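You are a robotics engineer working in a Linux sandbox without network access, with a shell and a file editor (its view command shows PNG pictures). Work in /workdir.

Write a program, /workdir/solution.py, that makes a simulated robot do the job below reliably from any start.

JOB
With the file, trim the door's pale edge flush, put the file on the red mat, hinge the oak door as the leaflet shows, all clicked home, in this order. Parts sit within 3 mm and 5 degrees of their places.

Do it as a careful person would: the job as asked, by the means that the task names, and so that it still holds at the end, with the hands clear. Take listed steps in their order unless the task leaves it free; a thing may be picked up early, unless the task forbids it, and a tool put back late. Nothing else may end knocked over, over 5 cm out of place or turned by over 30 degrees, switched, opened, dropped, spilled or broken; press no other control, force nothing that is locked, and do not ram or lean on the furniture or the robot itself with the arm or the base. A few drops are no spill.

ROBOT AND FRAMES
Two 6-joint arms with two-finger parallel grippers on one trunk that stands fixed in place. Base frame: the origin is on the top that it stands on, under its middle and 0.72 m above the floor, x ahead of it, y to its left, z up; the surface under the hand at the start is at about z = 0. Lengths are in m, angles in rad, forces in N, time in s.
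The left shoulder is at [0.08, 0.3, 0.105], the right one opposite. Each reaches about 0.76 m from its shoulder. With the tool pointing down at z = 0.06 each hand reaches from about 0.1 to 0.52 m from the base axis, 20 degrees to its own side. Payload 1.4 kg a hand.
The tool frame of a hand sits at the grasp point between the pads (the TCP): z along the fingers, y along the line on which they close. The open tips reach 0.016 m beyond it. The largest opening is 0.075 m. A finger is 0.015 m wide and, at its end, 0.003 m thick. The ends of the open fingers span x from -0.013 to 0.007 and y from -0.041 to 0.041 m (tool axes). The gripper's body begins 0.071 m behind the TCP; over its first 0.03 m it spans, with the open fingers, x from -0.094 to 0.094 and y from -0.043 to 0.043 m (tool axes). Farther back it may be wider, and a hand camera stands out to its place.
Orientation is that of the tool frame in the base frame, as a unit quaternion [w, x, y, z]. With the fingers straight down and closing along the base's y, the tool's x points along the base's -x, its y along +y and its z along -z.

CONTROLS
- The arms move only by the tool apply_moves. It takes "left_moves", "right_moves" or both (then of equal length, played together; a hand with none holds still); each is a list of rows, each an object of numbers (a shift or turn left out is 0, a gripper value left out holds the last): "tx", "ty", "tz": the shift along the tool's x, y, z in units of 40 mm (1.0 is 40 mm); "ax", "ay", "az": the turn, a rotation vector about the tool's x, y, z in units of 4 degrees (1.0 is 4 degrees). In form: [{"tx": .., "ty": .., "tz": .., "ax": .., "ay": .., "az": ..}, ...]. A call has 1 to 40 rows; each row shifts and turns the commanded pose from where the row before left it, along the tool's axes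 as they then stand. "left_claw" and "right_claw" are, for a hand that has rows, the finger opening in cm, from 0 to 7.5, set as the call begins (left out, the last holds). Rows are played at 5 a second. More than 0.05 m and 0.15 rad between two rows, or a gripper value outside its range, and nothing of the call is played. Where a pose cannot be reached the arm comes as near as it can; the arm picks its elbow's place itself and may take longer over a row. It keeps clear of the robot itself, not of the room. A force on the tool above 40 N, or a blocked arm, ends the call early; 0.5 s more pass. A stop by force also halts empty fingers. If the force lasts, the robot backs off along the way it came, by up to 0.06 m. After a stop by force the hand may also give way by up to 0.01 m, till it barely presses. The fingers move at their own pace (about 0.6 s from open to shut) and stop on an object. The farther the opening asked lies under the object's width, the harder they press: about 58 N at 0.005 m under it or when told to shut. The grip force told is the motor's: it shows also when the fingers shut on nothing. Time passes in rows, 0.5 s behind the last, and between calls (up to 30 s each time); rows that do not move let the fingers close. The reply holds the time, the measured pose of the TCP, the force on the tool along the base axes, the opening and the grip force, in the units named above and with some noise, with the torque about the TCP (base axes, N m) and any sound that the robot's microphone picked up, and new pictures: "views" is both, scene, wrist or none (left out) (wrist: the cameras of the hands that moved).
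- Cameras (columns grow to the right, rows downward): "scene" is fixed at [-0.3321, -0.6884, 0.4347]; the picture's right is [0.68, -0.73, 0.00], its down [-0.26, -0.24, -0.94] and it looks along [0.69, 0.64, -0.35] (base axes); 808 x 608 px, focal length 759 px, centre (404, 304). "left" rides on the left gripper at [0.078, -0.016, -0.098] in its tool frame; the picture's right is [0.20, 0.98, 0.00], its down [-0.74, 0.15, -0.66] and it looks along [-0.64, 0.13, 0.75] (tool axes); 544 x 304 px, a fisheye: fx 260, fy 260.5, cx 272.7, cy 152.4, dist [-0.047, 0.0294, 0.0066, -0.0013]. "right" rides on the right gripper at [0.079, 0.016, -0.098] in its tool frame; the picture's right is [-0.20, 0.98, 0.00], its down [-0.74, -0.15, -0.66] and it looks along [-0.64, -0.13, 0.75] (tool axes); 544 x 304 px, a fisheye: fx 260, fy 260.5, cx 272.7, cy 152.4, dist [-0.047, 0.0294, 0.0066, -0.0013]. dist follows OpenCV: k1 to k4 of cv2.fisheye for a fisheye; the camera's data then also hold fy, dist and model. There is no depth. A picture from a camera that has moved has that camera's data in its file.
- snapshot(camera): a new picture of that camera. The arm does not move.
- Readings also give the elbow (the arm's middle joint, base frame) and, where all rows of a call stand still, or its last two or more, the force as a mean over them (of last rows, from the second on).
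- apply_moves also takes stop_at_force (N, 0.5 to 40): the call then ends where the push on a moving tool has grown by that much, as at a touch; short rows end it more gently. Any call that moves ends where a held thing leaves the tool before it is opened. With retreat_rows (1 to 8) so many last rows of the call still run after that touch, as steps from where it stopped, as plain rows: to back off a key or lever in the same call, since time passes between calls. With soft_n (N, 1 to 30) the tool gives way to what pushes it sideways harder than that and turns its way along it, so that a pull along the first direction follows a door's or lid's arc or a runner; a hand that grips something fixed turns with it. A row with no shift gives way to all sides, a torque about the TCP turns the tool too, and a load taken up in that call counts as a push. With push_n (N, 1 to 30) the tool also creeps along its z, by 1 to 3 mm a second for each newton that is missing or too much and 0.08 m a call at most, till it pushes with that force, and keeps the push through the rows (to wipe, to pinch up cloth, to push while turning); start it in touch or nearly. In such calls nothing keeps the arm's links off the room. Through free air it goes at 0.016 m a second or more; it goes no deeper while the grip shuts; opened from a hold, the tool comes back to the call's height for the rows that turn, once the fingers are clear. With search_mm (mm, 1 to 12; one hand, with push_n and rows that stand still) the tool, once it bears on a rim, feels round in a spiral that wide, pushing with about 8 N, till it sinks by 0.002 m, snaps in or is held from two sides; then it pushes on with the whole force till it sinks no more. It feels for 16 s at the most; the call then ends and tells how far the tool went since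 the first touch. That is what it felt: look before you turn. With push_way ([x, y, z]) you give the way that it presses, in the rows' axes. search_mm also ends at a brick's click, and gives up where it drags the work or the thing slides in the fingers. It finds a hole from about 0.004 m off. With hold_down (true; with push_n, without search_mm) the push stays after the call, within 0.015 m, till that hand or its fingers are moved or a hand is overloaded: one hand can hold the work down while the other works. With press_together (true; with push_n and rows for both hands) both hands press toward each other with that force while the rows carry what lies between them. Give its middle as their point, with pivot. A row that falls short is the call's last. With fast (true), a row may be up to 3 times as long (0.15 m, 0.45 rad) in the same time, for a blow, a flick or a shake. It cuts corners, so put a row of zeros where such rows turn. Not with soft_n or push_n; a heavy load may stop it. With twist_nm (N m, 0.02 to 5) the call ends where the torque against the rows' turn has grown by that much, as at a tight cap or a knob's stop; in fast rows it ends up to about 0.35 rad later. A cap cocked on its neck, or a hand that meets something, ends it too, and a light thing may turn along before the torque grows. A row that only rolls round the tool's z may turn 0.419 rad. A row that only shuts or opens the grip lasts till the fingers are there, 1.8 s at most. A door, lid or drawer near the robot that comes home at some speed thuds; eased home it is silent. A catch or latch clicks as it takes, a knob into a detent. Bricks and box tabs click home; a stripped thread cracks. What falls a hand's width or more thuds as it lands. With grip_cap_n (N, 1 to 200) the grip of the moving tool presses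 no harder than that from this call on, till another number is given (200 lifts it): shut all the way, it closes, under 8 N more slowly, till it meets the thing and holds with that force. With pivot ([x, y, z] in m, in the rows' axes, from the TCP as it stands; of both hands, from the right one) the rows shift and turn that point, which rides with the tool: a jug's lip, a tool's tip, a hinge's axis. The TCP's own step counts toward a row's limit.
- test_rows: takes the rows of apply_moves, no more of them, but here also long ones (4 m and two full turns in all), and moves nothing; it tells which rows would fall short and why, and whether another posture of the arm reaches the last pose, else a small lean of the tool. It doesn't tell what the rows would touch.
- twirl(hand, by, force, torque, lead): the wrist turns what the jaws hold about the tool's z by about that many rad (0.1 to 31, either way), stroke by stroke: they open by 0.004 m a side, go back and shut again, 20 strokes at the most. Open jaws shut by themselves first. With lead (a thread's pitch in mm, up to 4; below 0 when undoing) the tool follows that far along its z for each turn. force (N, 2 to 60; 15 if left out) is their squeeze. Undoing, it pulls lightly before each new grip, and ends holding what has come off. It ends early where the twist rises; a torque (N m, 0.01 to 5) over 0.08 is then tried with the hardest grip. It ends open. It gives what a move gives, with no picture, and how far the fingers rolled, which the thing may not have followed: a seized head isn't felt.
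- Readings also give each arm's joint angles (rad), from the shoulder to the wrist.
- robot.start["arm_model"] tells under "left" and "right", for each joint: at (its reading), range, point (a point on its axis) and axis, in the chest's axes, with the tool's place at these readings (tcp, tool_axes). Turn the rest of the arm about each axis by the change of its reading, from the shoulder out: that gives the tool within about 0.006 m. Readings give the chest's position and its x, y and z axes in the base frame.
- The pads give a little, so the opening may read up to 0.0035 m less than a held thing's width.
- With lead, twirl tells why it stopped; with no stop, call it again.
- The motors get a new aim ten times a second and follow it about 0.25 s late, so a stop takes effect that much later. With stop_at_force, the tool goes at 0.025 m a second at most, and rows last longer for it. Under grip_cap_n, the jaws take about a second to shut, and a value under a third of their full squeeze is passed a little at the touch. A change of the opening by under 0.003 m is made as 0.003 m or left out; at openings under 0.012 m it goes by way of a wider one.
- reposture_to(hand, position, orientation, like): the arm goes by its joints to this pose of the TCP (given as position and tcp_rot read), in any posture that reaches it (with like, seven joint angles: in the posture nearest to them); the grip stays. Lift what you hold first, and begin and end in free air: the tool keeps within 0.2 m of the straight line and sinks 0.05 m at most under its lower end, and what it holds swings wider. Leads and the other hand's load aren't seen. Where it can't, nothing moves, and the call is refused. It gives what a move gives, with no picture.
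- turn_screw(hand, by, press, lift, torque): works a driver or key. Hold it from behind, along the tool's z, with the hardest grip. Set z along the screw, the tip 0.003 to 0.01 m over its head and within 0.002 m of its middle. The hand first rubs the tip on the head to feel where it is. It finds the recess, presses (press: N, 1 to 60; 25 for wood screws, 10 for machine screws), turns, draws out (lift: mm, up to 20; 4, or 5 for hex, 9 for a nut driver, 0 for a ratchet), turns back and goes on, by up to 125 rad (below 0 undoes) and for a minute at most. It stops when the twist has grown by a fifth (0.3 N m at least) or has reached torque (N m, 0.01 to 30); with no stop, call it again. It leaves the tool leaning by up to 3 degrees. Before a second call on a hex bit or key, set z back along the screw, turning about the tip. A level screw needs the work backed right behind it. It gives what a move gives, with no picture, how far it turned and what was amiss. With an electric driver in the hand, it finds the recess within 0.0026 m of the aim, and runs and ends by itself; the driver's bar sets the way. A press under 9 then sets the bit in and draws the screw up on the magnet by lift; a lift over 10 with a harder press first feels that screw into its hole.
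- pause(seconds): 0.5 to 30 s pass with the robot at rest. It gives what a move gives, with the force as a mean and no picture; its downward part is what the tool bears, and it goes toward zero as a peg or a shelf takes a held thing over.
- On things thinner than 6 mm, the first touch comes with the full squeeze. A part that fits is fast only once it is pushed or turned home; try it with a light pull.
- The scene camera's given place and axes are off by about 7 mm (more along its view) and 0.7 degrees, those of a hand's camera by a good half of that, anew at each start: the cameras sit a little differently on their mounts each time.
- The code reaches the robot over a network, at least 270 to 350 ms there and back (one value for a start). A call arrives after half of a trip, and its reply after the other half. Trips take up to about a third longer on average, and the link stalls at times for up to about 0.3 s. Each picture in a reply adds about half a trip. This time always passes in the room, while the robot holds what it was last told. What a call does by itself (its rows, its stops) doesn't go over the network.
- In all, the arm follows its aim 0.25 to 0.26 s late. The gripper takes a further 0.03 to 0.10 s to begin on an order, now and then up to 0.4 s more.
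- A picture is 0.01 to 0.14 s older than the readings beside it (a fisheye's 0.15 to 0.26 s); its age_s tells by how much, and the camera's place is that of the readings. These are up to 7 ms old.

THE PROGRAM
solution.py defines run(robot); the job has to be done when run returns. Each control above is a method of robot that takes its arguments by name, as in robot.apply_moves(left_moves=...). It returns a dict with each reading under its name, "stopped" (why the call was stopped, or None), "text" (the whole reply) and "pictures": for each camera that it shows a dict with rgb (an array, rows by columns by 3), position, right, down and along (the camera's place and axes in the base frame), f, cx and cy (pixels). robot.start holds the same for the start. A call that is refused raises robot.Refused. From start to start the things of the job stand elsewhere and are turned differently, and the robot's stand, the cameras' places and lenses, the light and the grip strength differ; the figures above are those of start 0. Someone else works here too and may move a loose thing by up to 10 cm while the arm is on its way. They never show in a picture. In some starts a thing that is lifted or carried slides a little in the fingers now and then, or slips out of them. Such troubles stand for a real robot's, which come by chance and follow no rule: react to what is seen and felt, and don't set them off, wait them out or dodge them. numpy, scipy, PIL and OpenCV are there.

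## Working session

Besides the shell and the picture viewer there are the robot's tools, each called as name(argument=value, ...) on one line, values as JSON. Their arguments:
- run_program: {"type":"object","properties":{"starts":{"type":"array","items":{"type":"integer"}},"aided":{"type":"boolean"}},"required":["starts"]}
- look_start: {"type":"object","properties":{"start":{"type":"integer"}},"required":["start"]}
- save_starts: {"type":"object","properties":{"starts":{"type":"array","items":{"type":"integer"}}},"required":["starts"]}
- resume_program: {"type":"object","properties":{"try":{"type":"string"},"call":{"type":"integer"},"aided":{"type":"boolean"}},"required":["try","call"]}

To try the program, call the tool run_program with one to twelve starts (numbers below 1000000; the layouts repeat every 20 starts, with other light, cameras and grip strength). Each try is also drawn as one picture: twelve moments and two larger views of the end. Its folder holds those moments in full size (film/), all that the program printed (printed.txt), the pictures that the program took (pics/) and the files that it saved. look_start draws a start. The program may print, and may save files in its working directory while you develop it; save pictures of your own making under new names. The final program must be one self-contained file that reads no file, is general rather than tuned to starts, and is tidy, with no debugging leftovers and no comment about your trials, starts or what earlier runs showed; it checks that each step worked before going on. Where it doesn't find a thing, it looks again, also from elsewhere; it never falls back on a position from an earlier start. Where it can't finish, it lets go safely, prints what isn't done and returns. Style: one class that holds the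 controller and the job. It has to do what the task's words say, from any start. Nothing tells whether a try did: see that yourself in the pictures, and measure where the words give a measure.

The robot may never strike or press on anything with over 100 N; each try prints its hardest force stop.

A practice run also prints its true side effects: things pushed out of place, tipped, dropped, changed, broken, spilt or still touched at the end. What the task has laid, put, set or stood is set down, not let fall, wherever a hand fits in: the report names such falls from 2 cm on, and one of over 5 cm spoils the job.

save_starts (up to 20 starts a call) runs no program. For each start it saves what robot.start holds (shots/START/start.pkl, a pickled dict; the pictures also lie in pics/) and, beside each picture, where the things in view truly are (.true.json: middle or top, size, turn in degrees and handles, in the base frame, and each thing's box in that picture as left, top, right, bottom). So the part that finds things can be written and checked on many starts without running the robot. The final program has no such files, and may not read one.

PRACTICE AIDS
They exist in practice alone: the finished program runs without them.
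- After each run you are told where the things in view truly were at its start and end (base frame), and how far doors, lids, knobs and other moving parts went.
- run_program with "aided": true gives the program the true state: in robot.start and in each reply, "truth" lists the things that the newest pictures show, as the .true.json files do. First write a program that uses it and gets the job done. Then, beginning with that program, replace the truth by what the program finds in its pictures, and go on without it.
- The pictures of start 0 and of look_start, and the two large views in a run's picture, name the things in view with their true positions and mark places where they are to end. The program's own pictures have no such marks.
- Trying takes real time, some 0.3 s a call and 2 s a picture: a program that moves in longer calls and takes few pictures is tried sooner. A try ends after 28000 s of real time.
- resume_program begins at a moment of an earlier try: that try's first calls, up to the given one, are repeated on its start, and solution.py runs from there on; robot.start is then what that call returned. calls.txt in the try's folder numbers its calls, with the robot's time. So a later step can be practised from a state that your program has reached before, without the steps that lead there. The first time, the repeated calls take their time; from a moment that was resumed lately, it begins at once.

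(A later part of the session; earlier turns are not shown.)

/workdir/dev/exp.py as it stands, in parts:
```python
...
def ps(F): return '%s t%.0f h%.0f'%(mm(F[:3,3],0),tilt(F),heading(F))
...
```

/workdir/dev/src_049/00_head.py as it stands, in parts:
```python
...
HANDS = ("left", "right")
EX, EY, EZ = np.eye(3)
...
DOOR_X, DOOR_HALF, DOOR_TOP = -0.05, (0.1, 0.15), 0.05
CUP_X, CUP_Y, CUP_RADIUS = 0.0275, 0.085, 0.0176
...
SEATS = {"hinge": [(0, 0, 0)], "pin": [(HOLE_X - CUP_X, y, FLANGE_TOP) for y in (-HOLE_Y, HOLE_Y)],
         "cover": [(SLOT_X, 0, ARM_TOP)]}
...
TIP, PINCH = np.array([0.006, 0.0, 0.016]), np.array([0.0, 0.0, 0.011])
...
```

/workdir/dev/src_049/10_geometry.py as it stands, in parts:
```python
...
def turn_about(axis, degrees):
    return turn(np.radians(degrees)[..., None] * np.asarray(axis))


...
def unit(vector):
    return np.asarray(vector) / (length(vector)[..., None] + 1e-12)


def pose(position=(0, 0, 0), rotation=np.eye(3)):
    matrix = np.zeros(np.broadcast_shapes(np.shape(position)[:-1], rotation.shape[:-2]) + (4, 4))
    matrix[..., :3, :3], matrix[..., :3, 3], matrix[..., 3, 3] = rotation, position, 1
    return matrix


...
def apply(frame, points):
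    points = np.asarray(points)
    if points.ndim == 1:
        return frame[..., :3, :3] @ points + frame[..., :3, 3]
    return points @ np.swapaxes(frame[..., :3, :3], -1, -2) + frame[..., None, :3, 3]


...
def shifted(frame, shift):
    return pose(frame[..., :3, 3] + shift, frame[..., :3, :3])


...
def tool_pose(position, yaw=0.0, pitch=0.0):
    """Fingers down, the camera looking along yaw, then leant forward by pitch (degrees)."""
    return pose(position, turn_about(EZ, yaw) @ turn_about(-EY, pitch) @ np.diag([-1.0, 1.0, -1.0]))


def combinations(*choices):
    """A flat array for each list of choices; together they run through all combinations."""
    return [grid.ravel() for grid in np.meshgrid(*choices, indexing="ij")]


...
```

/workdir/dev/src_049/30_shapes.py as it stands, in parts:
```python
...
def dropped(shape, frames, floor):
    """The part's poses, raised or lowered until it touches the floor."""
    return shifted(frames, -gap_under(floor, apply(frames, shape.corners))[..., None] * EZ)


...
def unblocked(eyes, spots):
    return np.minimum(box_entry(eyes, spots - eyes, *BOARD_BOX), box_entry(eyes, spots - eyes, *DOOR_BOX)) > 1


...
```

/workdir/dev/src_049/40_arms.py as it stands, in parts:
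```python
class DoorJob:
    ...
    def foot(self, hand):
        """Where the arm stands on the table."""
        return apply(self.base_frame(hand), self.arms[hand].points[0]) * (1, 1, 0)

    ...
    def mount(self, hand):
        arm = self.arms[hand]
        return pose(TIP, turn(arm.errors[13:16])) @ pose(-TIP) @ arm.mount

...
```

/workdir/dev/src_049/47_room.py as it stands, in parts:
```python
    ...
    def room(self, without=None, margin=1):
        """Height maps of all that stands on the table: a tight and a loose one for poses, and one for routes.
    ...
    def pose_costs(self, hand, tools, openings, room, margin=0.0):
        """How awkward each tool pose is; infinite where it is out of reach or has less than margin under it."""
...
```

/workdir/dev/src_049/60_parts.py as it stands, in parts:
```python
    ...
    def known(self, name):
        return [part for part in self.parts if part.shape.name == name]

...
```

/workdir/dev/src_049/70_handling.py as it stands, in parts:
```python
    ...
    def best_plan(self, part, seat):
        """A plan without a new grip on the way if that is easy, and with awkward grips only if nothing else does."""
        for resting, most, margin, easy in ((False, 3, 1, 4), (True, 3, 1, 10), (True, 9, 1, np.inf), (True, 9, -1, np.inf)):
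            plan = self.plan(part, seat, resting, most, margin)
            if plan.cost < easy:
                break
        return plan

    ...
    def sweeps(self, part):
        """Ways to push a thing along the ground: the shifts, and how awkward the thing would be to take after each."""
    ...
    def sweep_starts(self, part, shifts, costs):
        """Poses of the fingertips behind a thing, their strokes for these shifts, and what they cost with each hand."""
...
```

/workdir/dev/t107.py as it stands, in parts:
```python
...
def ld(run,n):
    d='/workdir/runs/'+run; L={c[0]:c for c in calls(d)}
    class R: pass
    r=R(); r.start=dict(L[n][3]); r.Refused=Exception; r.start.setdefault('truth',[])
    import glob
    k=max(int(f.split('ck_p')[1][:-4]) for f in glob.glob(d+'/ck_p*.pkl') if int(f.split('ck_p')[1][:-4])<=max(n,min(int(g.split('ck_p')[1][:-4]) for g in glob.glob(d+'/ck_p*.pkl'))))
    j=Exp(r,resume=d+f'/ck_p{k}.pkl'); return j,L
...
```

```bash
cd /workdir/dev; cat t135.py; echo ----; cat res.py; echo ----; cat exp.py | head -120; ls ../runs/048_start380 | grep ck_ | tr '\n' ' '; cat build.sh
```

```text
from t107 import *
import time,sys
for a in sys.argv[1:]:
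    run,n=a.split(':'); n=int(n)
    j,L=ld(run,n)
    tr=[l for l in open(f'/workdir/runs/{run}/trace.txt') if ' PLAN ' in l and int(l.split()[0])<=n][-1]
    kind=tr.split()[2]; xyz=np.array(eval(tr[tr.index('['):tr.index(']')+1]))/1e3
    j.reading=L[int(tr.split()[0])][3]
    part=min(j.known(kind),key=lambda p:length(p.pose[:3,3]-xyz))
    seats=[pose(np.add((CUP_X, y, DOOR_TOP), o)) for y in (-CUP_Y,CUP_Y) for o in SEATS[kind]]
    seat=[s for s in seats if not any(p.seated and length(p.pose[:3,3]-s[:3,3])<.005 for p in j.known(kind))][0]
    t=time.time(); q=j.best_plan(part,seat); G=part.shape.grips.frames[q.grip]
    print(run,tr.strip()[:150]); print('      now','c %.1f'%q.cost,q.hand,'g%.0f/%.1f'%(part.shape.grips.widths[q.grip]*1e3,part.shape.grips.costs[q.grip]),tp(part.pose@q.twin@G),'->',ps(q.target),tp(q.target@G),'%.1f s'%(time.time()-t))
----
import sys, os; sys.path.insert(0,'/workdir/dev')
from exp import *
def run(robot):
    j=Exp(robot,resume=RES); j.fallen=FALLEN; j.go(j.hinge_door,CALLS,2400)
----
import os, time, glob
from util import *
class Cap(Exception): pass
class Spy:
    """counts calls, keeps replies"""
    def __init__(s,robot,n=0): s.n0=n; s.cap=10**9; s.t0=time.time(); s.wait=0; s.tcap=10**9; s.r=robot; s.start=robot.start; s.Refused=robot.Refused; s.n=n; s.job=None; s.last=robot.start; s.truth=robot.start.get('truth') or []
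    def __getattr__(s,name):
        f=getattr(s.r,name)
        def g(**k):
            if s.n-s.n0>=s.cap or time.time()-s.t0>s.tcap: raise Cap()
            t=time.time(); o=f(**k); s.wait+=time.time()-t; s.n+=1; s.last=o
            with open('log.pkl','ab') as F: pickle.dump((s.n,name,k,{a:b for a,b in o.items() if a!='pictures'}),F)
            if 'truth' in o and o.get('pictures'): s.truth=o['truth']
            odd=[l[:170] for l in o['text'].split('\n') if 'heard' in l or 'out of reach' in l]
            if o.get('stopped') or odd: say(s.n,'!!',(o.get('stopped') or '')[:170],*odd)
            return o
        return g
def say(*a):
    with open('trace.txt','a') as F: print(*a,file=F)
def mm(v,k=1): return np.round(np.asarray(v)*1e3,k).tolist() if k else np.round(np.asarray(v)*1e3).astype(int).tolist()
def tw(a,b): return np.round(twist_between(a,b)*[1e3,1e3,1e3,57.3,57.3,57.3],1).tolist()
def tilt(F): return np.degrees(np.arccos(np.clip(F[2,2],-1,1)))
def tp(T): return 'y%.0f p%.0f s%.0f'%(np.degrees(np.arctan2(-T[0,1],T[1,1])),np.degrees(np.arcsin(-T[2,0])),np.degrees(np.arcsin(T[2,1])))
def ps(F): return '%s t%.0f h%.0f'%(mm(F[:3,3],0),tilt(F),heading(F))
class Exp(DoorJob):
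    def __init__(s,robot,resume=None):
        if resume:
            s.__dict__.update(load(resume)); n=s.robot; s.robot=Spy(robot,n[0]); s.robot.start=n[1]; s.nv=1000; s.reading=robot.start
            s.shapes,s.floor,s.gripper=make_shapes(),make_floor(),make_gripper()
            for p in s.parts: p.shape=s.shapes[p.shape.name]; p.misses=getattr(p,"misses",0); p.pushes=getattr(p,"pushes",0)
            s.clicked=False; s.fallen=getattr(s,'fallen',False); s.file_place=laid_file(np.array([(0,MAT_Y,0)]),np.array([30.]),s.floor)[0]
            for a in s.arms.values(): a.side=getattr(a,"side",None); a.ways_back=getattr(a,"ways_back",[])
        else:
            super().__init__(Spy(robot)); s.nv=0
            s.num=int(os.getcwd().split('start')[1].split('_')[0]); s.origin=true_board(s.num)
    def checkpoint(s,name):
        d=dict(s.__dict__); d['robot']=(s.robot.n,s.robot.start)
        for k in ('shapes','floor','gripper'): d.pop(k)
        pickle.dump(d,open(f'ck_{name}.pkl','wb')); (name[0]!='p') and say('checkpoint',name,'call',s.robot.n,s.clock())
    def look(s,hand,*a,**k):
        v=super().look(hand,*a,**k); s.nv+=1
        d=Record(**{k:x for k,x in vars(v).items() if k not in('smooth','blocked','gripper')}); d.truth=s.robot.truth; d.origin=s.origin; d.opening=s.opening(hand); d.call=s.robot.n
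        d.mount=s.mount(hand); h=s.arms[hand].held; d.held=h and (h.shape.name,h.in_hand); d.parts=[(p.shape.name,p.pose,p.seated) for p in s.parts if p is not h]
        pickle.dump(d,open(f'v{s.nv:03d}.pkl','wb')); s.last=v
        if v.agree<.6 or length(v.twist[:3])>.003 and s.nv>8 and not np.any(s.arms[hand].strain): say(s.robot.n,f'   look v{s.nv} agree {v.agree:.2f} twist',mm(v.twist[:3]))
        return v
    def vs(s,shape,F):
        L=[t for t in s.robot.truth if t['name'].split()[-1]==shape.name and 'goal' not in t['name']]
        if not L or F is None: return 'no truth'
        c=apply(F,shape.corners); c=(c.min(0)+c.max(0))/2 if 0 else apply(F,shape.middle)
        t=min(L,key=lambda t:length(np.array(t['centre'])-s.origin-c))
        return 'err %s t%s y%s'%(mm(c+s.origin-t['centre']),t['tilt'],t['yaw'])
    def note(s,what,*a):
        n=s.robot.n
        if what=='look': a[0].twist,a[0].agree=a[1:]
        elif what=='drift': s.drift=s.held_pose(a[0])[:3,3]-a[1][:3,3]
        elif what in('examine','hover'): p,F,sh=a; say(n,f'v{s.nv}',what,p.shape.name,F is not None and ps(F),'share %.2f'%sh,s.vs(p.shape,F),*(['moved',tw(p.pose,F)] if what=='hover' else []))
        elif what=='in hand':
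            p,F,sh=a; h=[h for h in HANDS if s.arms[h].held is p][0]; d=tw(p.in_hand,F)
            say(n,f'v{s.nv}',' in hand',d[0::2],'share %.2f'%sh,'agree %.2f'%s.last.agree,ps(s.tool(h)@F),s.vs(p.shape,s.tool(h)@F))
        elif what=='shut': p,h,T=a; say(n,' shut miss',tw(T,s.tool(h)),'w',s.opening(h))
        elif what=='shake': h,F=a; d=s.drift; H=s.held_pose(h); say(n,f'v{s.nv}   shake drift',mm(d),'seen',tw(F,H),'agree %.2f'%s.last.agree,s.vs(s.arms[h].held.shape,H))
        elif what=='push': say(n,'   push',a[2],tw(a[1],s.tool(a[0]))[:3],'F',s.reading[a[0]+'_force'])
        elif what=='stroked': say(n,'   stroked',tw(a[0],s.held_pose('right')),'pull %.1f'%a[1])
        elif what=='touch': H=s.held_pose(a[0]); say(n,f'v{s.nv}   touch',tw(a[1],H)[:3],'agree %.2f'%s.last.agree,s.vs(s.arms[a[0]].held.shape,H))
        elif what=='rub':
            h,F,w,goal,sl,ld=a; B=np.array([w,np.cross(EZ,w),EZ]); H=s.held_pose(h); S=s.arms[h].held.shape
            T=[t['centre']-s.origin-apply(F,S.middle) for t in s.robot.last.get('truth') or [] if t['name'].endswith(S.name)]
            say(n,'   rub goal',mm(goal),'at',mm(B@(H-F)[:3,3]),'true',T and mm(B@min(T,key=length),0),'slack',mm(sl),'lead',mm(B[:2]@ld))
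        elif what=='plan':
            p,q=a; G=p.shape.grips.frames[q.grip]; s.checkpoint(f'p{n}')
            say(n,'PLAN',p.shape.name,ps(p.pose),'c %.1f'%q.cost,q.hand,'g%.0f/%.1f'%(p.shape.grips.widths[q.grip]*1e3,p.shape.grips.costs[q.grip]),tp(p.pose@G),'->',ps(q.target),tp(q.target@G),'final' if q.final else 'stage')
        elif what=='sweep': say(n,'SWEEP',a[0],mm(apply(a[1],TIP),0),tp(a[1]),'by',mm(a[2],0),'%.1f'%a[3])
        elif what=='ridges': say(n,'ridges',np.round(a[0][::5]*100).astype(int).tolist())
        else: say(n,'  ',what,*[np.round(x,3) if not isinstance(x,str) else x for x in a])
    def trim_edge(s):
        s.checkpoint('trim'); return super().trim_edge()
    def hinge_door(s):
        s.checkpoint('hinge'); return super().hinge_door()

    def clock(s): return 'real %.0f wait %.0f cpu %.0f'%(time.time()-s.robot.t0,s.robot.wait,time.process_time())
    def go(s,f,calls=700,secs=2400):
        import cProfile,traceback
        s.robot.cap,s.robot.tcap=calls,secs; pr=cProfile.Profile(time.process_time)
        try: say('RESULT',pr.runcall(f))
        except Cap: say('CAPPED')
        except Exception: say(traceback.format_exc())
        pr.dump_stats('prof'); say('end call',s.robot.n,s.clock()); print(*open('trace.txt').readlines()[-2:])
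ck_hinge.pkl ck_p130.pkl ck_p149.pkl ck_p165.pkl ck_p178.pkl ck_p200.pkl ck_p218.pkl ck_p233.pkl ck_p249.pkl ck_p267.pkl ck_p279.pkl ck_p291.pkl ck_p312.pkl ck_p321.pkl ck_p336.pkl ck_trim.pkl #!/bin/sh
cd /workdir/dev; cat src/*.py > job.py
```

```bash
cd /workdir/dev; cat t107.py; cat full.py; cat > t141.py <<'E'
from t107 import *
import glob,sys,time
for run in ('048_start380','048_start385','048_start384','048_start391','048_start390'):
    ns=sorted(int(f.split('ck_p')[1][:-4]) for f in glob.glob(f'/workdir/runs/{run}/ck_p*.pkl'))
    tr=[l for l in open(f'/workdir/runs/{run}/trace.txt') if ' PLAN pin' in l]
    n=int(tr[0].split()[0]); j,L=ld(run,n); j.reading=L[n][3]
    print(run,j.origin.round(3),[p.seated for p in j.known('hinge')])
    for y in (-0.14,-0.085,-0.05,0,0.05,0.085,0.14):
        spot=np.array([0.058,y,0.025]); out=[]
        for hand in HANDS:
            way,eye=spot-j.foot(hand),j.mount(hand)[:3,3]
            turns, leans, choice = combinations(np.arange(-130, 131, 10.0), np.arange(-48, 41, 8.0), np.arange(6))
            scales, lows = np.array([(1, 1.12, 1.3, 1, 0.85, 0.7), (0, 0, 0, 1, 1, 1)])[:, choice.astype(int)]
            tools = tool_pose((0, 0, 0), np.degrees(np.arctan2(way[1], way[0])) + turns, 5 + leans + 12 * lows)
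            aims = eye + unit(TIP + np.outer(0.012 + 0.023 * lows, EX) - eye) * 0.18 * scales[:, None]
            tools = shifted(tools, spot - apply(tools, aims[:, None])[:, 0])
            costs = j.pose_costs(hand, tools, 0.075, j.room(), 0.015)
            eyes=apply(tools,eye); ok=np.isfinite(costs)
            clear=unblocked(eyes,spot+(-0.005,0,-0.004)); half=unblocked(eyes,spot+(0,0,0.002))
            out.append('%s ok %d half %d clear %d turns %s'%(hand,ok.sum(),(ok&half).sum(),(ok&clear).sum(),np.unique(turns[ok&clear]).astype(int)[[0,-1]].tolist() if (ok&clear).any() else ''))
        print('  ',y,*out,sep=' | ')
E
OMP_NUM_THREADS=1 python t141.py
```

```text
from exp import *
import exp
exp.say=print
def ld(run,n):
    d='/workdir/runs/'+run; L={c[0]:c for c in calls(d)}
    class R: pass
    r=R(); r.start=dict(L[n][3]); r.Refused=Exception; r.start.setdefault('truth',[])
    import glob
    k=max(int(f.split('ck_p')[1][:-4]) for f in glob.glob(d+'/ck_p*.pkl') if int(f.split('ck_p')[1][:-4])<=max(n,min(int(g.split('ck_p')[1][:-4]) for g in glob.glob(d+'/ck_p*.pkl'))))
    j=Exp(r,resume=d+f'/ck_p{k}.pkl'); return j,L
if __name__=='__main__':
  j,L=ld('036_start203',132)
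  for n in range(116,133):
    j.reading=L[n][3]; hand='right'; arm=j.arms[hand]; arm.local=np.eye(4)
    heights=j.room()[2]
    target=tool_pose(j.foot(hand) + (0.2, -0.12, 0.18), -20, 5)
    here, there = j.read_joints(hand), j.solve(hand, target)
    out=[]
    for margin in (.05,.025,.008):
        out.append(j.route(hand,(here,there),heights,margin) is not None)
    j.follow=lambda *a,**k:True
    print(n,[x for x in L[n][2] if 'moves' in x],here,mm(j.tool(hand)[:3,3],0),out,j.go_over(hand,target), 'room',j.elbow_room(hand,here,.075).round(3),'slack',j.slack(hand,here).round(2))
  print('foot',j.foot('right'),j.foot('left'),'board',ps(j.board)); print(there, j.slack(hand,there), j.elbow_room(hand,there,.075))
  T=target[None]; P=j.gripper_points(T,.075); print(gap_under(heights,P)); 
  print('errors',arm.errors.round(3))
  print([(p.shape.name,ps(p.pose)) for p in j.parts])
  print(P[0][np.argsort(P[0][:,2]-height_under(heights,P[0]))[:3]].round(3))
import sys, os; sys.path.insert(0,'/workdir/dev')
from exp import *
def run(robot):
    j=Exp(robot); j.go(j.run,1000,4500)
048_start380 [ 0.32 -0.02  0.  ] [True, True]
   | -0.14 | left ok 78 half 21 clear 15 turns [-120, -40] | right ok 615 half 439 clear 375 turns [-130, 130]
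   | -0.085 | left ok 146 half 49 clear 37 turns [-120, 130] | right ok 528 half 240 clear 183 turns [-130, 130]
   | -0.05 | left ok 191 half 82 clear 57 turns [-120, 130] | right ok 314 half 182 clear 136 turns [-130, 130]
   | 0 | left ok 353 half 153 clear 127 turns [-130, 130] | right ok 444 half 200 clear 159 turns [-130, 130]
   | 0.05 | left ok 285 half 161 clear 124 turns [-130, 130] | right ok 220 half 102 clear 78 turns [-130, 130]
   | 0.085 | left ok 507 half 228 clear 182 turns [-130, 130] | right ok 218 half 79 clear 55 turns [-130, 130]
   | 0.14 | left ok 614 half 445 clear 384 turns [-130, 130] | right ok 118 half 39 clear 28 turns [-120, 120]
048_start385 [0.37 0.08 0.  ] [True, True]
   | -0.14 | left ok 120 half 28 clear 21 turns [-120, 130] | right ok 393 half 253 clear 241 turns [-130, 120]
   | -0.085 | left ok 188 half 58 clear 42 turns [-120, 130] | right ok 298 half 99 clear 71 turns [-130, 120]
   | -0.05 | left ok 198 half 69 clear 57 turns [-120, 130] | right ok 140 half 55 clear 42 turns [-130, 120]
   | 0 | left ok 320 half 117 clear 86 turns [-130, 130] | right ok 148 half 40 clear 29 turns [-130, 120]
   | 0.05 | left ok 233 half 123 clear 95 turns [-120, 130] | right ok 68 half 15 clear 7 turns [-130, 120]
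   | 0.085 | left ok 402 half 147 clear 106 turns [-120, 130] | right ok 41 half 3 clear 1 turns [-130, -130]
   | 0.14 | left ok 476 half 331 clear 281 turns [-120, 130] | right ok 6 half 0 clear 0 turns 
048_start384 [0.37 0.03 0.  ] [True, True]
   | -0.14 | left ok 68 half 14 clear 9 turns [-120, 120] | right ok 529 half 368 clear 331 turns [-130, 130]
   | -0.085 | left ok 112 half 30 clear 22 turns [-120, 130] | right ok 390 half 146 clear 117 turns [-130, 130]
   | -0.05 | left ok 118 half 43 clear 31 turns [-120, 130] | right ok 179 half 86 clear 61 turns [-130, 130]
   | 0 | left ok 226 half 84 clear 64 turns [-130, 130] | right ok 256 half 92 clear 67 turns [-130, 130]
   | 0.05 | left ok 179 half 99 clear 76 turns [-120, 130] | right ok 121 half 39 clear 29 turns [-130, 120]
   | 0.085 | left ok 350 half 142 clear 108 turns [-120, 130] | right ok 93 half 23 clear 14 turns [-120, 120]
   | 0.14 | left ok 465 half 333 clear 290 turns [-130, 130] | right ok 35 half 6 clear 2 turns [50, 50]
048_start391 [ 0.37 -0.07  0.  ] [True, True]
   | -0.14 | left ok 9 half 1 clear 0 turns  | right ok 405 half 268 clear 241 turns [-130, 130]
   | -0.085 | left ok 25 half 4 clear 1 turns [-50, -50] | right ok 340 half 109 clear 77 turns [-130, 130]
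   | -0.05 | left ok 36 half 6 clear 3 turns [-120, -50] | right ok 181 half 86 clear 62 turns [-130, 130]
   | 0 | left ok 90 half 25 clear 17 turns [-120, 120] | right ok 251 half 83 clear 56 turns [-130, 130]
   | 0.05 | left ok 72 half 30 clear 16 turns [-120, 130] | right ok 162 half 48 clear 37 turns [-130, 120]
   | 0.085 | left ok 203 half 60 clear 45 turns [-120, 130] | right ok 151 half 38 clear 23 turns [-130, 120]
   | 0.14 | left ok 299 half 208 clear 194 turns [-120, 130] | right ok 95 half 17 clear 13 turns [-120, 120]
048_start390 [0.37 0.13 0.  ] [True, True]
   | -0.14 | left ok 176 half 52 clear 40 turns [-130, 120] | right ok 218 half 138 clear 142 turns [-130, 120]
   | -0.085 | left ok 236 half 75 clear 64 turns [-130, 130] | right ok 138 half 33 clear 25 turns [-130, 120]
   | -0.05 | left ok 221 half 85 clear 65 turns [-130, 130] | right ok 44 half 14 clear 9 turns [-130, 120]
   | 0 | left ok 352 half 138 clear 115 turns [-130, 130] | right ok 46 half 8 clear 4 turns [50, 120]
   | 0.05 | left ok 255 half 131 clear 104 turns [-130, 130] | right ok 25 half 2 clear 0 turns 
   | 0.085 | left ok 397 half 141 clear 109 turns [-130, 130] | right ok 11 half 0 clear 0 turns 
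   | 0.14 | left ok 443 half 295 clear 255 turns [-130, 130] | right ok 0 half 0 clear 0 turns 
```

```bash
cd /workdir/dev; sed -n 92,135p src/30_shapes.py; sed -n 164,200p src/30_shapes.py; sed -n 99,110p src/10_geometry.py; sed -n 40,100p src/00_head.py; sed -n 63,108p src/50_sight.py
```

```text
def make_shapes():
    """Each part's origin lies on the face that it is seated with."""
    flange = [(0.018, 0.017), (-0.001, 0.032), (-0.0185, 0.032), (-0.0185, -0.032), (-0.001, -0.032), (0.018, -0.017)]
    hinge = [prism(circle(0.017), -0.011, 0), prism(flange, 0, 0.0026),
             prism(rectangle(-0.0128, 0.011, 0.0104), 0.0026, FLANGE_TOP, -1),
             prism(rectangle(-0.0036, 0.0085, 0.006), FLANGE_TOP, 0.0126),
             prism(rectangle(0.0085, 0.069, 0.0075), 0.008, ARM_TOP - 0.0002),
             prism(rectangle(SLOT_X - 0.0102, SLOT_X + 0.0105, 0.003), ARM_TOP - 0.0002, ARM_TOP),
             prism(circle(0.0035, 0.0635, 12), ARM_TOP - 0.0002, ARM_TOP)]
    hinge += [prism(circle(HOLE_RADIUS, HOLE_X - CUP_X, 12) + (0, y), 0.0026, FLANGE_TOP, -1) for y in (-HOLE_Y, HOLE_Y)]
    hinge_grips = [(closing, 0.015, (x, 0, 0.016), (0.005, 0), cost)
                   for closing in (EY, -EY) for x, cost in ((0.017, 0), (0.024, 0.4), (0.034, 1.5))]
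    hinge_grips += [(closing, 0.036, (0, 0, -0.004), (0.004, 0), 3.5) for closing in (EX, -EX)]
    pin = [prism(circle(0.0065), 0, 0.0095, 1), prism(circle(0.0022, count=12), -0.0117, 0, 1)]
    pin_grips = [(EY, 0.013, (0, 0, 0.0055), reach, cost)
                 for reach, cost in (((0.0035, 0), 0), ((0.0016, 0), 0.4), ((0.0012, 0.002), 3.2))]
    pin_grips += [(closing, 0.022, (0, 0, -0.001), (0.004, 0), ROUGH) for closing in (EZ, -EZ)]
    pin_grips += [(turn_about(EX, askew) @ EY, 0.015, (0, 0, 0.005), (0.0016, 0), 3.5 + abs(askew) / 25)
                  for askew in (-50.0, -32.0, -16.0, 16.0, 32.0, 50.0)]
    cover = [prism(rectangle(-0.0182, 0.0182, 0.0079), 0, 0.0073, -1),
             prism(rectangle(-0.01, 0.01, 0.0025), -0.0061, 0, -1)]
    cover_grips = [(closing, width, (0, 0, z), (depth, 0), cost + more)
                   for closing, width, cost in ((EY, 0.016, 0), (EX, 0.037, ROUGH))
                   for z, depth, more in ((0.0042, 0.0024, 0), (0.0053, 0.0013, 0.5))]
    cover_grips += [(EX, 0.037, (0, y, 0.0045), (0.0015, 0.0035), 3.5) for y in (-0.004, 0, 0.004)]
    cover_grips += [(closing, 0.0135, (0, 0, 0.0006), (0.002, 0), 3.5) for closing in (EZ, -EZ)]
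    along_x = np.array([EY, EZ, EX])
    blade = [(0.1885, 0.0118), (-0.06, 0.0118), (-0.0746, 0.005), (-0.0746, -0.005), (-0.06, -0.0118), (0.1885, -0.0118)]
    file = [prism(blade, -0.0027, 0.0027), prism(circle(0.0073, count=12), -0.086, -0.0746, 1, along_x),
            prism(circle(0.0105, count=12), -0.14, -0.086, -1, along_x),
            prism(circle(0.011, count=12), -0.1885, -0.14, -1, along_x)]
    file_grips = [(closing, width, (x, 0, 0), (depth, 0), cost) for closing in (EY, -EY) for width, x, depth, cost in
                  ((0.025, FILE_GRIP, 0.0055, 0), (0.025, FILE_GRIP, 0.0012, 1), (0.025, -0.02, 0.0012, 1.2),
                   (0.022, -0.1, 0.006, 1.5))]
    hinge = make_shape("hinge", hinge, 160, {0: 2, 90: np.inf, 180: np.inf, 270: np.inf}, 1, hinge_grips)
    hinge.grips.costs[(hinge.grips.widths > 0.03) != (hinge.grips.frames[:, 2, 2] > 0)] = np.inf
    return {"file": make_shape("file", file, 100, {0: 2}, 1, file_grips, (-0.078 * EX, 0.028)),
            "hinge": hinge,
            "pin": make_shape("pin", pin, 50, {0: 2, 90: 2, 180: 2}, 24, pin_grips),
            "cover": make_shape("cover", cover, 64, {0: 2, 41: 5, 90: 2, 180: 2}, 2, cover_grips)}




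def make_floor():
    """The heights of table, board and door. Holes are drawn wide, so that their parts fit in with ease."""
    floor = np.zeros(MAP_SIZE, np.float32)
    draw_level(floor, rectangle(-BOARD_HALF[0], *BOARD_HALF), BOARD_TOP)
    draw_level(floor, rectangle(-MAT_HALF[0], *MAT_HALF), MAT_TOP, (0, MAT_Y))
    for x, y in zip(*combinations((-0.1, 0.1), (-0.15, 0.15))):
        draw_level(floor, rectangle(-0.016, 0.016, 0.016), 0.041, (DOOR_X + x, y))
    draw_level(floor, rectangle(-DOOR_HALF[0], *DOOR_HALF), DOOR_TOP, (DOOR_X, 0))
    for y in (CUP_Y, -CUP_Y):
        draw_level(floor, circle(CUP_RADIUS + 0.002), 0.038, (CUP_X, y))
        for side in (HOLE_Y, -HOLE_Y):
            draw_level(floor, circle(0.004), 0.041, (HOLE_X, y + side))
    for middle in HOLDERS["hinge"]:
        draw_level(floor, circle(CUP_RADIUS + 0.002), 0.006, middle)
        draw_level(floor, rectangle(0.053, 0.063, 0.005), 0.026, middle)
    for middle in HOLDERS["pin"]:
        draw_level(floor, circle(0.004), 0.005, middle)
    for middle in HOLDERS["cover"]:
        draw_level(floor, rectangle(-0.012, 0.012, 0.004), 0.011, middle)
    return floor


def widened(heights, cells):
    disc = cv2.getStructuringElement(cv2.MORPH_ELLIPSE, (2 * abs(cells) + 1,) * 2)
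    return (cv2.dilate if cells > 0 else cv2.erode)(heights, disc)


def gap_under(heights, points):
    return (points[..., 2] - height_under(heights, points)).min(-1)


def dropped(shape, frames, floor):
    """The part's poses, raised or lowered until it touches the floor."""
    return shifted(frames, -gap_under(floor, apply(frames, shape.corners))[..., None] * EZ)

def box_entry(eye, rays, low, high):
    """After how many ray lengths each ray from eye enters the box; infinite where it passes by."""
    with np.errstate(all="ignore"):
        first, second = (np.array(low) - eye) / rays, (np.array(high) - eye) / rays
    enter, leave = np.minimum(first, second).max(-1), np.maximum(first, second).min(-1)
    return np.where((enter < leave) & (leave > 0), enter, np.inf)

FOOT_SPOTS = ((0.03, -0.16), (0.07, 0), (0.03, 0.17))

# Level places where a part can be set down to take it anew.
RESTING_SPOTS = ((-0.09, 0.09), (-0.09, 0), (-0.09, -0.09), (-0.04, 0.04), (-0.055, 0.2), (-0.05, 0.29), (-0.045, 0.385),
                 (0.05, 0.385), (-0.125, 0.285))

# Maps of heights cover this part of the table, a cell for each millimetre.
MAP_CORNER, MAP_SIZE = np.array([-0.55, -0.75]), (1000, 1600)

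# On a hinge, from its cup's middle at the flange's underside: the flange's top and the cover's slot.
FLANGE_TOP, SLOT_X, ARM_TOP = 0.003, 0.0392, 0.022

# The leaflet's parts in their order, and where they sit, from the middle of a cup in the door's top.
SEATS = {"hinge": [(0, 0, 0)], "pin": [(HOLE_X - CUP_X, y, FLANGE_TOP) for y in (-HOLE_Y, HOLE_Y)],
         "cover": [(SLOT_X, 0, ARM_TOP)]}

# On the file, from its middle towards its tip: where it is held, and where its weight acts.
FILE_GRIP, FILE_BALANCE = -0.045, -0.035

# For each kind of thing: its weight (N), how deep it must have sunk to count as in its hole, and the
# pushes that bring it home (N). A cover sits beyond the door's edge, where a harder push would tip the door.
WEIGHTS = {"file": 2.2, "hinge": 0.5, "pin": 0.0, "cover": 0.0}
SUNK = {"hinge": 0.005, "pin": 0.0022, "cover": 0.003}
PUSHES = {"pin": (18, 22, 26), "cover": (15, 18, 20.5)}

# The share of a thing's outline that close views must confirm before it counts as found.
SURE = {"file": 0.32, "hinge": 0.09, "pin": 0.13, "cover": 0.19}

# The part that is held is pushed home only if the upward part of the tool's axis is below this.
UPRIGHT = -0.85

# Grips that cost this much or more serve only to carry a part to a better place.
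ROUGH = 2

# The gripper in the tool frame: sections (z, x from, x to, thickness) of a finger, the corner of
# the fingertips that the hand's camera sees, and the point about which a held thing turns.
FINGER = ((0.016, -0.003, 0.006, 0.003), (-0.005, -0.02, 0.006, 0.008), (-0.043, -0.054, 0.006, 0.027),
          (-0.072, -0.085, 0.006, 0.016))
TIP, PINCH = np.array([0.006, 0.0, 0.016]), np.array([0.0, 0.0, 0.011])

# Balls (x, y, z, radius) which the robot keeps apart: on its left half in the base frame, and on the left
# hand and on one of its shut fingers in the tool frame.
BODY_BALLS = np.array([(62, 300, 101, 62), (68, 374, 41, 33), (67, 224, 42, 35), (54, 301, 48, 49), (12, 7, 34, 38),
                       (10, 8, 89, 19), (-48, -19, 161, 50), (-32, 81, 268, 2)]) / 1000
HAND_BALLS = np.array([(93, -24, -66, 0), (89, -18, -111, 15), (-44, 0, -145, 34), (-49, 0, -183, 36), (-61, 32, -235, 35),
                       (-32, 1, -79, 45), (-1, 43, -76, 5), (-1, -39, -79, 3), (-70, 13, -80, 30), (-75, -25, -77, 23)]) / 1000
FINGER_BALLS = np.array([(-2, -1, 8, 13), (1, 8, -29, 12), (-39, -6, -55, 36), (-84, 17, -61, 14), (0, 19, -58, 12)]) / 1000

# How much wider than a thing the fingers open, how wide they open to push one along, and the ways in
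# which a held thing can shift and turn.
FINGER_ROOM = {"file": 0.02, "hinge": 0.009, "pin": 0.009, "cover": 0.009}
FORK, IN_FINGERS = 0.007, np.array([1, 0, 1, 0, 1, 0])

# The joints: the masses that they carry (kg), their motors' stiffness (N m / rad), the sag of the middle
# four that readings miss, under the arm's weight and under a push (rad / N m), how far friction lets them
# trail their aim, and half the first one's play.
LINK_MASSES = np.array([1.47, 0.98, 0.47, 0.4, 0.6])
STIFFNESS = np.array([80.0, 80.0, 80.0, 10.0, 10.0, 10.0])
SAG = np.array([0.001, 0.0027, 0.014, 0.03])
GIVE = np.array([0.0007, 0.0002, 0.006, 0.0135])
TRAIL = np.radians([0.17, 0.47, 0.42, 0.22, 0.25, 0.25])
    def look(self, hand):
        """A picture from the hand, with the camera placed by the board's edges; an unstrained arm learns from it."""
        arm, picture = self.arms[hand], self.picture(hand)
        joints = self.read_joints(hand) - arm.strain
        if len(arm.tips) < 5 and self.opening(hand) > 0.07:
            self.calibrate_mount(hand, picture)
        tool, points, axes = self.true_chain(hand, joints)
        view = make_view(picture, tool @ self.mount(hand))
        view.hand, view.smooth = hand, cv2.GaussianBlur(view.rgb.astype(np.float32), (0, 0), 0.7)
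        view.gripper = self.gripper_mask(view, tool, self.opening(hand))
        view.blocked = cv2.dilate(self.hidden(view, tool), np.ones((9, 9), np.uint8))

        eye = view.frame[:3, 3]
        by_joint = np.vstack([np.cross(axes, eye - points).T, axes.T])
        by_mount = np.vstack([np.cross(tool[:3, :3].T, eye - apply(tool, TIP)).T, tool[:3, :3]])
        by_lean = np.vstack([np.cross((EX, EY), eye - points[0]).T, np.eye(3, 2)])
        slopes = np.hstack([np.eye(6, 3), by_joint, (by_joint * self.loads(arm, joints))[:, 1:5], by_mount, by_lean])
        doubt = slopes @ arm.doubt @ slopes.T + by_joint @ by_joint.T * 0.002 ** 2 + np.diag([4e-4] * 3 + [1e-3] * 3) ** 2
        doubt += (by_joint * arm.strain) @ (by_joint * arm.strain).T / 2
        fits = [fit_board(view, doubt, np.zeros(6), (7, 4, 3, 2.5))]
        if fits[0][2] < 0.9:
            twists = self.random.normal(size=(7, 6)) @ np.linalg.cholesky(doubt).T * np.linspace(0, 1.5, 7)[:, None]
            fits += [fit_board(view, doubt, twist, (3, 2.5, 2.5)) for twist in twists]
        if max(fit[2] for fit in fits) < 0.7 or not arm.sighted:
            fits += [fit_board(view, doubt, twist, (7, 4, 3, 2.5)) for twist in rough_twists(view, 3 * doubt, self.random)]
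        twist, left, agree = max(fits, key=lambda fit: fit[2])
        self.note("look", view, twist, agree)
        if agree > (0.35 if arm.sighted else 0.6):
            gain = arm.doubt @ slopes.T @ np.linalg.inv(doubt) * (not np.any(arm.strain))
            arm.errors = arm.errors + gain @ twist
            arm.doubt = arm.doubt - gain @ (doubt - left) @ gain.T + np.diag(0.05 * gain @ twist) ** 2
            arm.sighted, view.frame = True, nudged(view.frame, twist)
        view.tool = view.frame @ inverse(self.mount(hand))
        arm.local = inverse(self.true_chain(hand, joints)[0]) @ view.tool
        return view

    def hidden(self, view, tool):
        """Where the gripper or a known part may hide the board's edges."""
        mask, held = view.gripper.copy(), self.arms[view.hand].held
        for part in self.parts:
            frame = tool @ part.in_hand if part is held else part.pose
            if (frame[:3, 3] - view.frame[:3, 3]) @ view.frame[:3, 2] > 0.03:
                for solid in part.shape.solids:
                    fill_hull(mask, view, apply(frame, solid.corners))
        return mask
```

```bash
cd /workdir/dev; cat > t142.py <<'E'
from t107 import *
import glob,sys,time
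rng=np.random.default_rng(int(sys.argv[1]))
for run in sys.argv[2:]:
  for kind in ('pin','cover'):
    tr=[l for l in open(f'/workdir/runs/{run}/trace.txt') if ' PLAN '+kind in l]
    n=int(tr[0].split()[0]); j,L=ld(run,n); j.reading=L[n][3]; j.shunned=[]
    part=[p for p in j.known(kind) if not p.seated][0]; S=part.shape
    seat=pose(np.add((CUP_X,-CUP_Y,DOOR_TOP),SEATS[kind][0]))
    for k in range(6):
        while True:
            spot=np.array([rng.uniform(.056,.1),rng.uniform(-.15,.15),0]); rest=S.rests[rng.integers(len(S.rests))]
            R=turn_about(EZ,rng.uniform(0,360))@rest
            F=dropped(S,pose(spot-R@S.middle,R)[None],j.floor)[0]
            if apply(F,S.corners)[:,2].min()<.019 and apply(F,S.corners)[:,0].min()>.051: break
        part.pose=F; t=time.time(); q=j.best_plan(part,seat); s=''
        if not np.isfinite(q.cost):
            sh,c=j.sweeps(part); o=np.argsort(c); best=np.inf
            for f in range(0,len(o),16):
                best=j.sweep_starts(part,sh[o[f:f+16]],c[o[f:f+16]])[2].min()
                if np.isfinite(best): break
            s='sweep %.1f of %d'%(best,len(o))
        print(run,kind,ps(F),'axis',F[:3,2].round(1),'c %.1f'%q.cost,q.hand,s,'%.0f s'%(time.time()-t),flush=True)
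E
(OMP_NUM_THREADS=1 timeout 280 python t142.py 1 048_start380 048_start391 > /tmp/a.txt 2>&1 &  OMP_NUM_THREADS=1 timeout 280 python t142.py 2 048_start385 048_start390 > /tmp/b.txt 2>&1; wait); cat /tmp/a.txt /tmp/b.txt
```

```text
048_start380 pin [79, 135, 30] t0 h-18 axis [0. 0. 1.] c 1.0 left  0 s
048_start380 pin [70, -23, 30] t0 h-62 axis [0. 0. 1.] c 0.4 right  0 s
048_start380 pin [74, 15, 30] t0 h-89 axis [0. 0. 1.] c 0.4 right  0 s
048_start380 pin [80, -51, 30] t0 h-76 axis [0. 0. 1.] c 0.4 right  0 s
048_start380 pin [69, -14, 27] t180 h145 axis [ 0.  0. -1.] c 11.6 left  25 s
048_start380 pin [65, -71, 30] t0 h-90 axis [0. 0. 1.] c inf left sweep inf of 13 52 s
048_start380 cover [88, 12, 25] t180 h100 axis [ 0.  0. -1.] c 18.9 right  11 s
048_start380 cover [84, 83, 26] t90 h-139 axis [-0.7  0.8  0. ] c 12.5 left  12 s
048_start380 cover [96, -139, 26] t90 h165 axis [0.3 1.  0. ] c 12.5 right  12 s
048_start380 cover [82, -72, 24] t41 h-177 axis [-0.   0.7  0.8] c 6.9 right  15 s
048_start380 cover [78, 76, 25] t180 h53 axis [ 0. -0. -1.] c 21.6 left  15 s
048_start380 cover [92, 55, 25] t180 h69 axis [ 0. -0. -1.] c 18.6 left  10 s
048_start391 pin [91, -93, 27] t180 h29 axis [ 0. -0. -1.] c 12.8 right  37 s
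048_start391 pin [94, 108, 27] t180 h170 axis [ 0.  0. -1.] c 12.1 left  20 s
048_start391 pin [88, 101, 27] t180 h77 axis [ 0. -0. -1.] c 12.8 left  46 s
048_start385 pin [68, -61, 24] t90 h33 axis [ 0.5 -0.8  0. ] c 13.2 left  22 s
048_start385 pin [82, 69, 27] t180 h68 axis [ 0. -0. -1.] c 12.9 left  20 s
048_start385 pin [58, -68, 30] t0 h-158 axis [0. 0. 1.] c inf left sweep inf of 14 40 s
048_start385 pin [75, 40, 27] t180 h-114 axis [-0.  0. -1.] c 11.6 left  19 s
048_start385 pin [73, -94, 27] t180 h125 axis [ 0.  0. -1.] c inf left sweep inf of 11 37 s
048_start385 pin [78, 117, 27] t180 h115 axis [ 0.  0. -1.] c 12.4 left  19 s
048_start385 cover [97, -9, 25] t180 h-110 axis [-0.  0. -1.] c 19.6 left  11 s
048_start385 cover [86, 105, 24] t0 h-128 axis [0. 0. 1.] c inf left sweep inf of 14 21 s
048_start385 cover [74, 5, 25] t180 h-50 axis [-0. -0. -1.] c 20.5 left  15 s
048_start385 cover [76, 117, 26] t90 h-139 axis [-0.7  0.8  0. ] c 14.8 left  9 s
048_start385 cover [92, -1, 24] t0 h122 axis [0. 0. 1.] c 1.0 left  0 s
048_start385 cover [79, -85, 26] t90 h36 axis [ 0.6 -0.8  0. ] c inf left sweep inf of 0 16 s
048_start390 pin [93, -36, 24] t90 h-9 axis [-0.2 -1.   0. ] c 5.9 left  2 s
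048_start390 pin [82, 80, 27] t180 h71 axis [ 0. -0. -1.] c inf left sweep inf of 6 34 s
```

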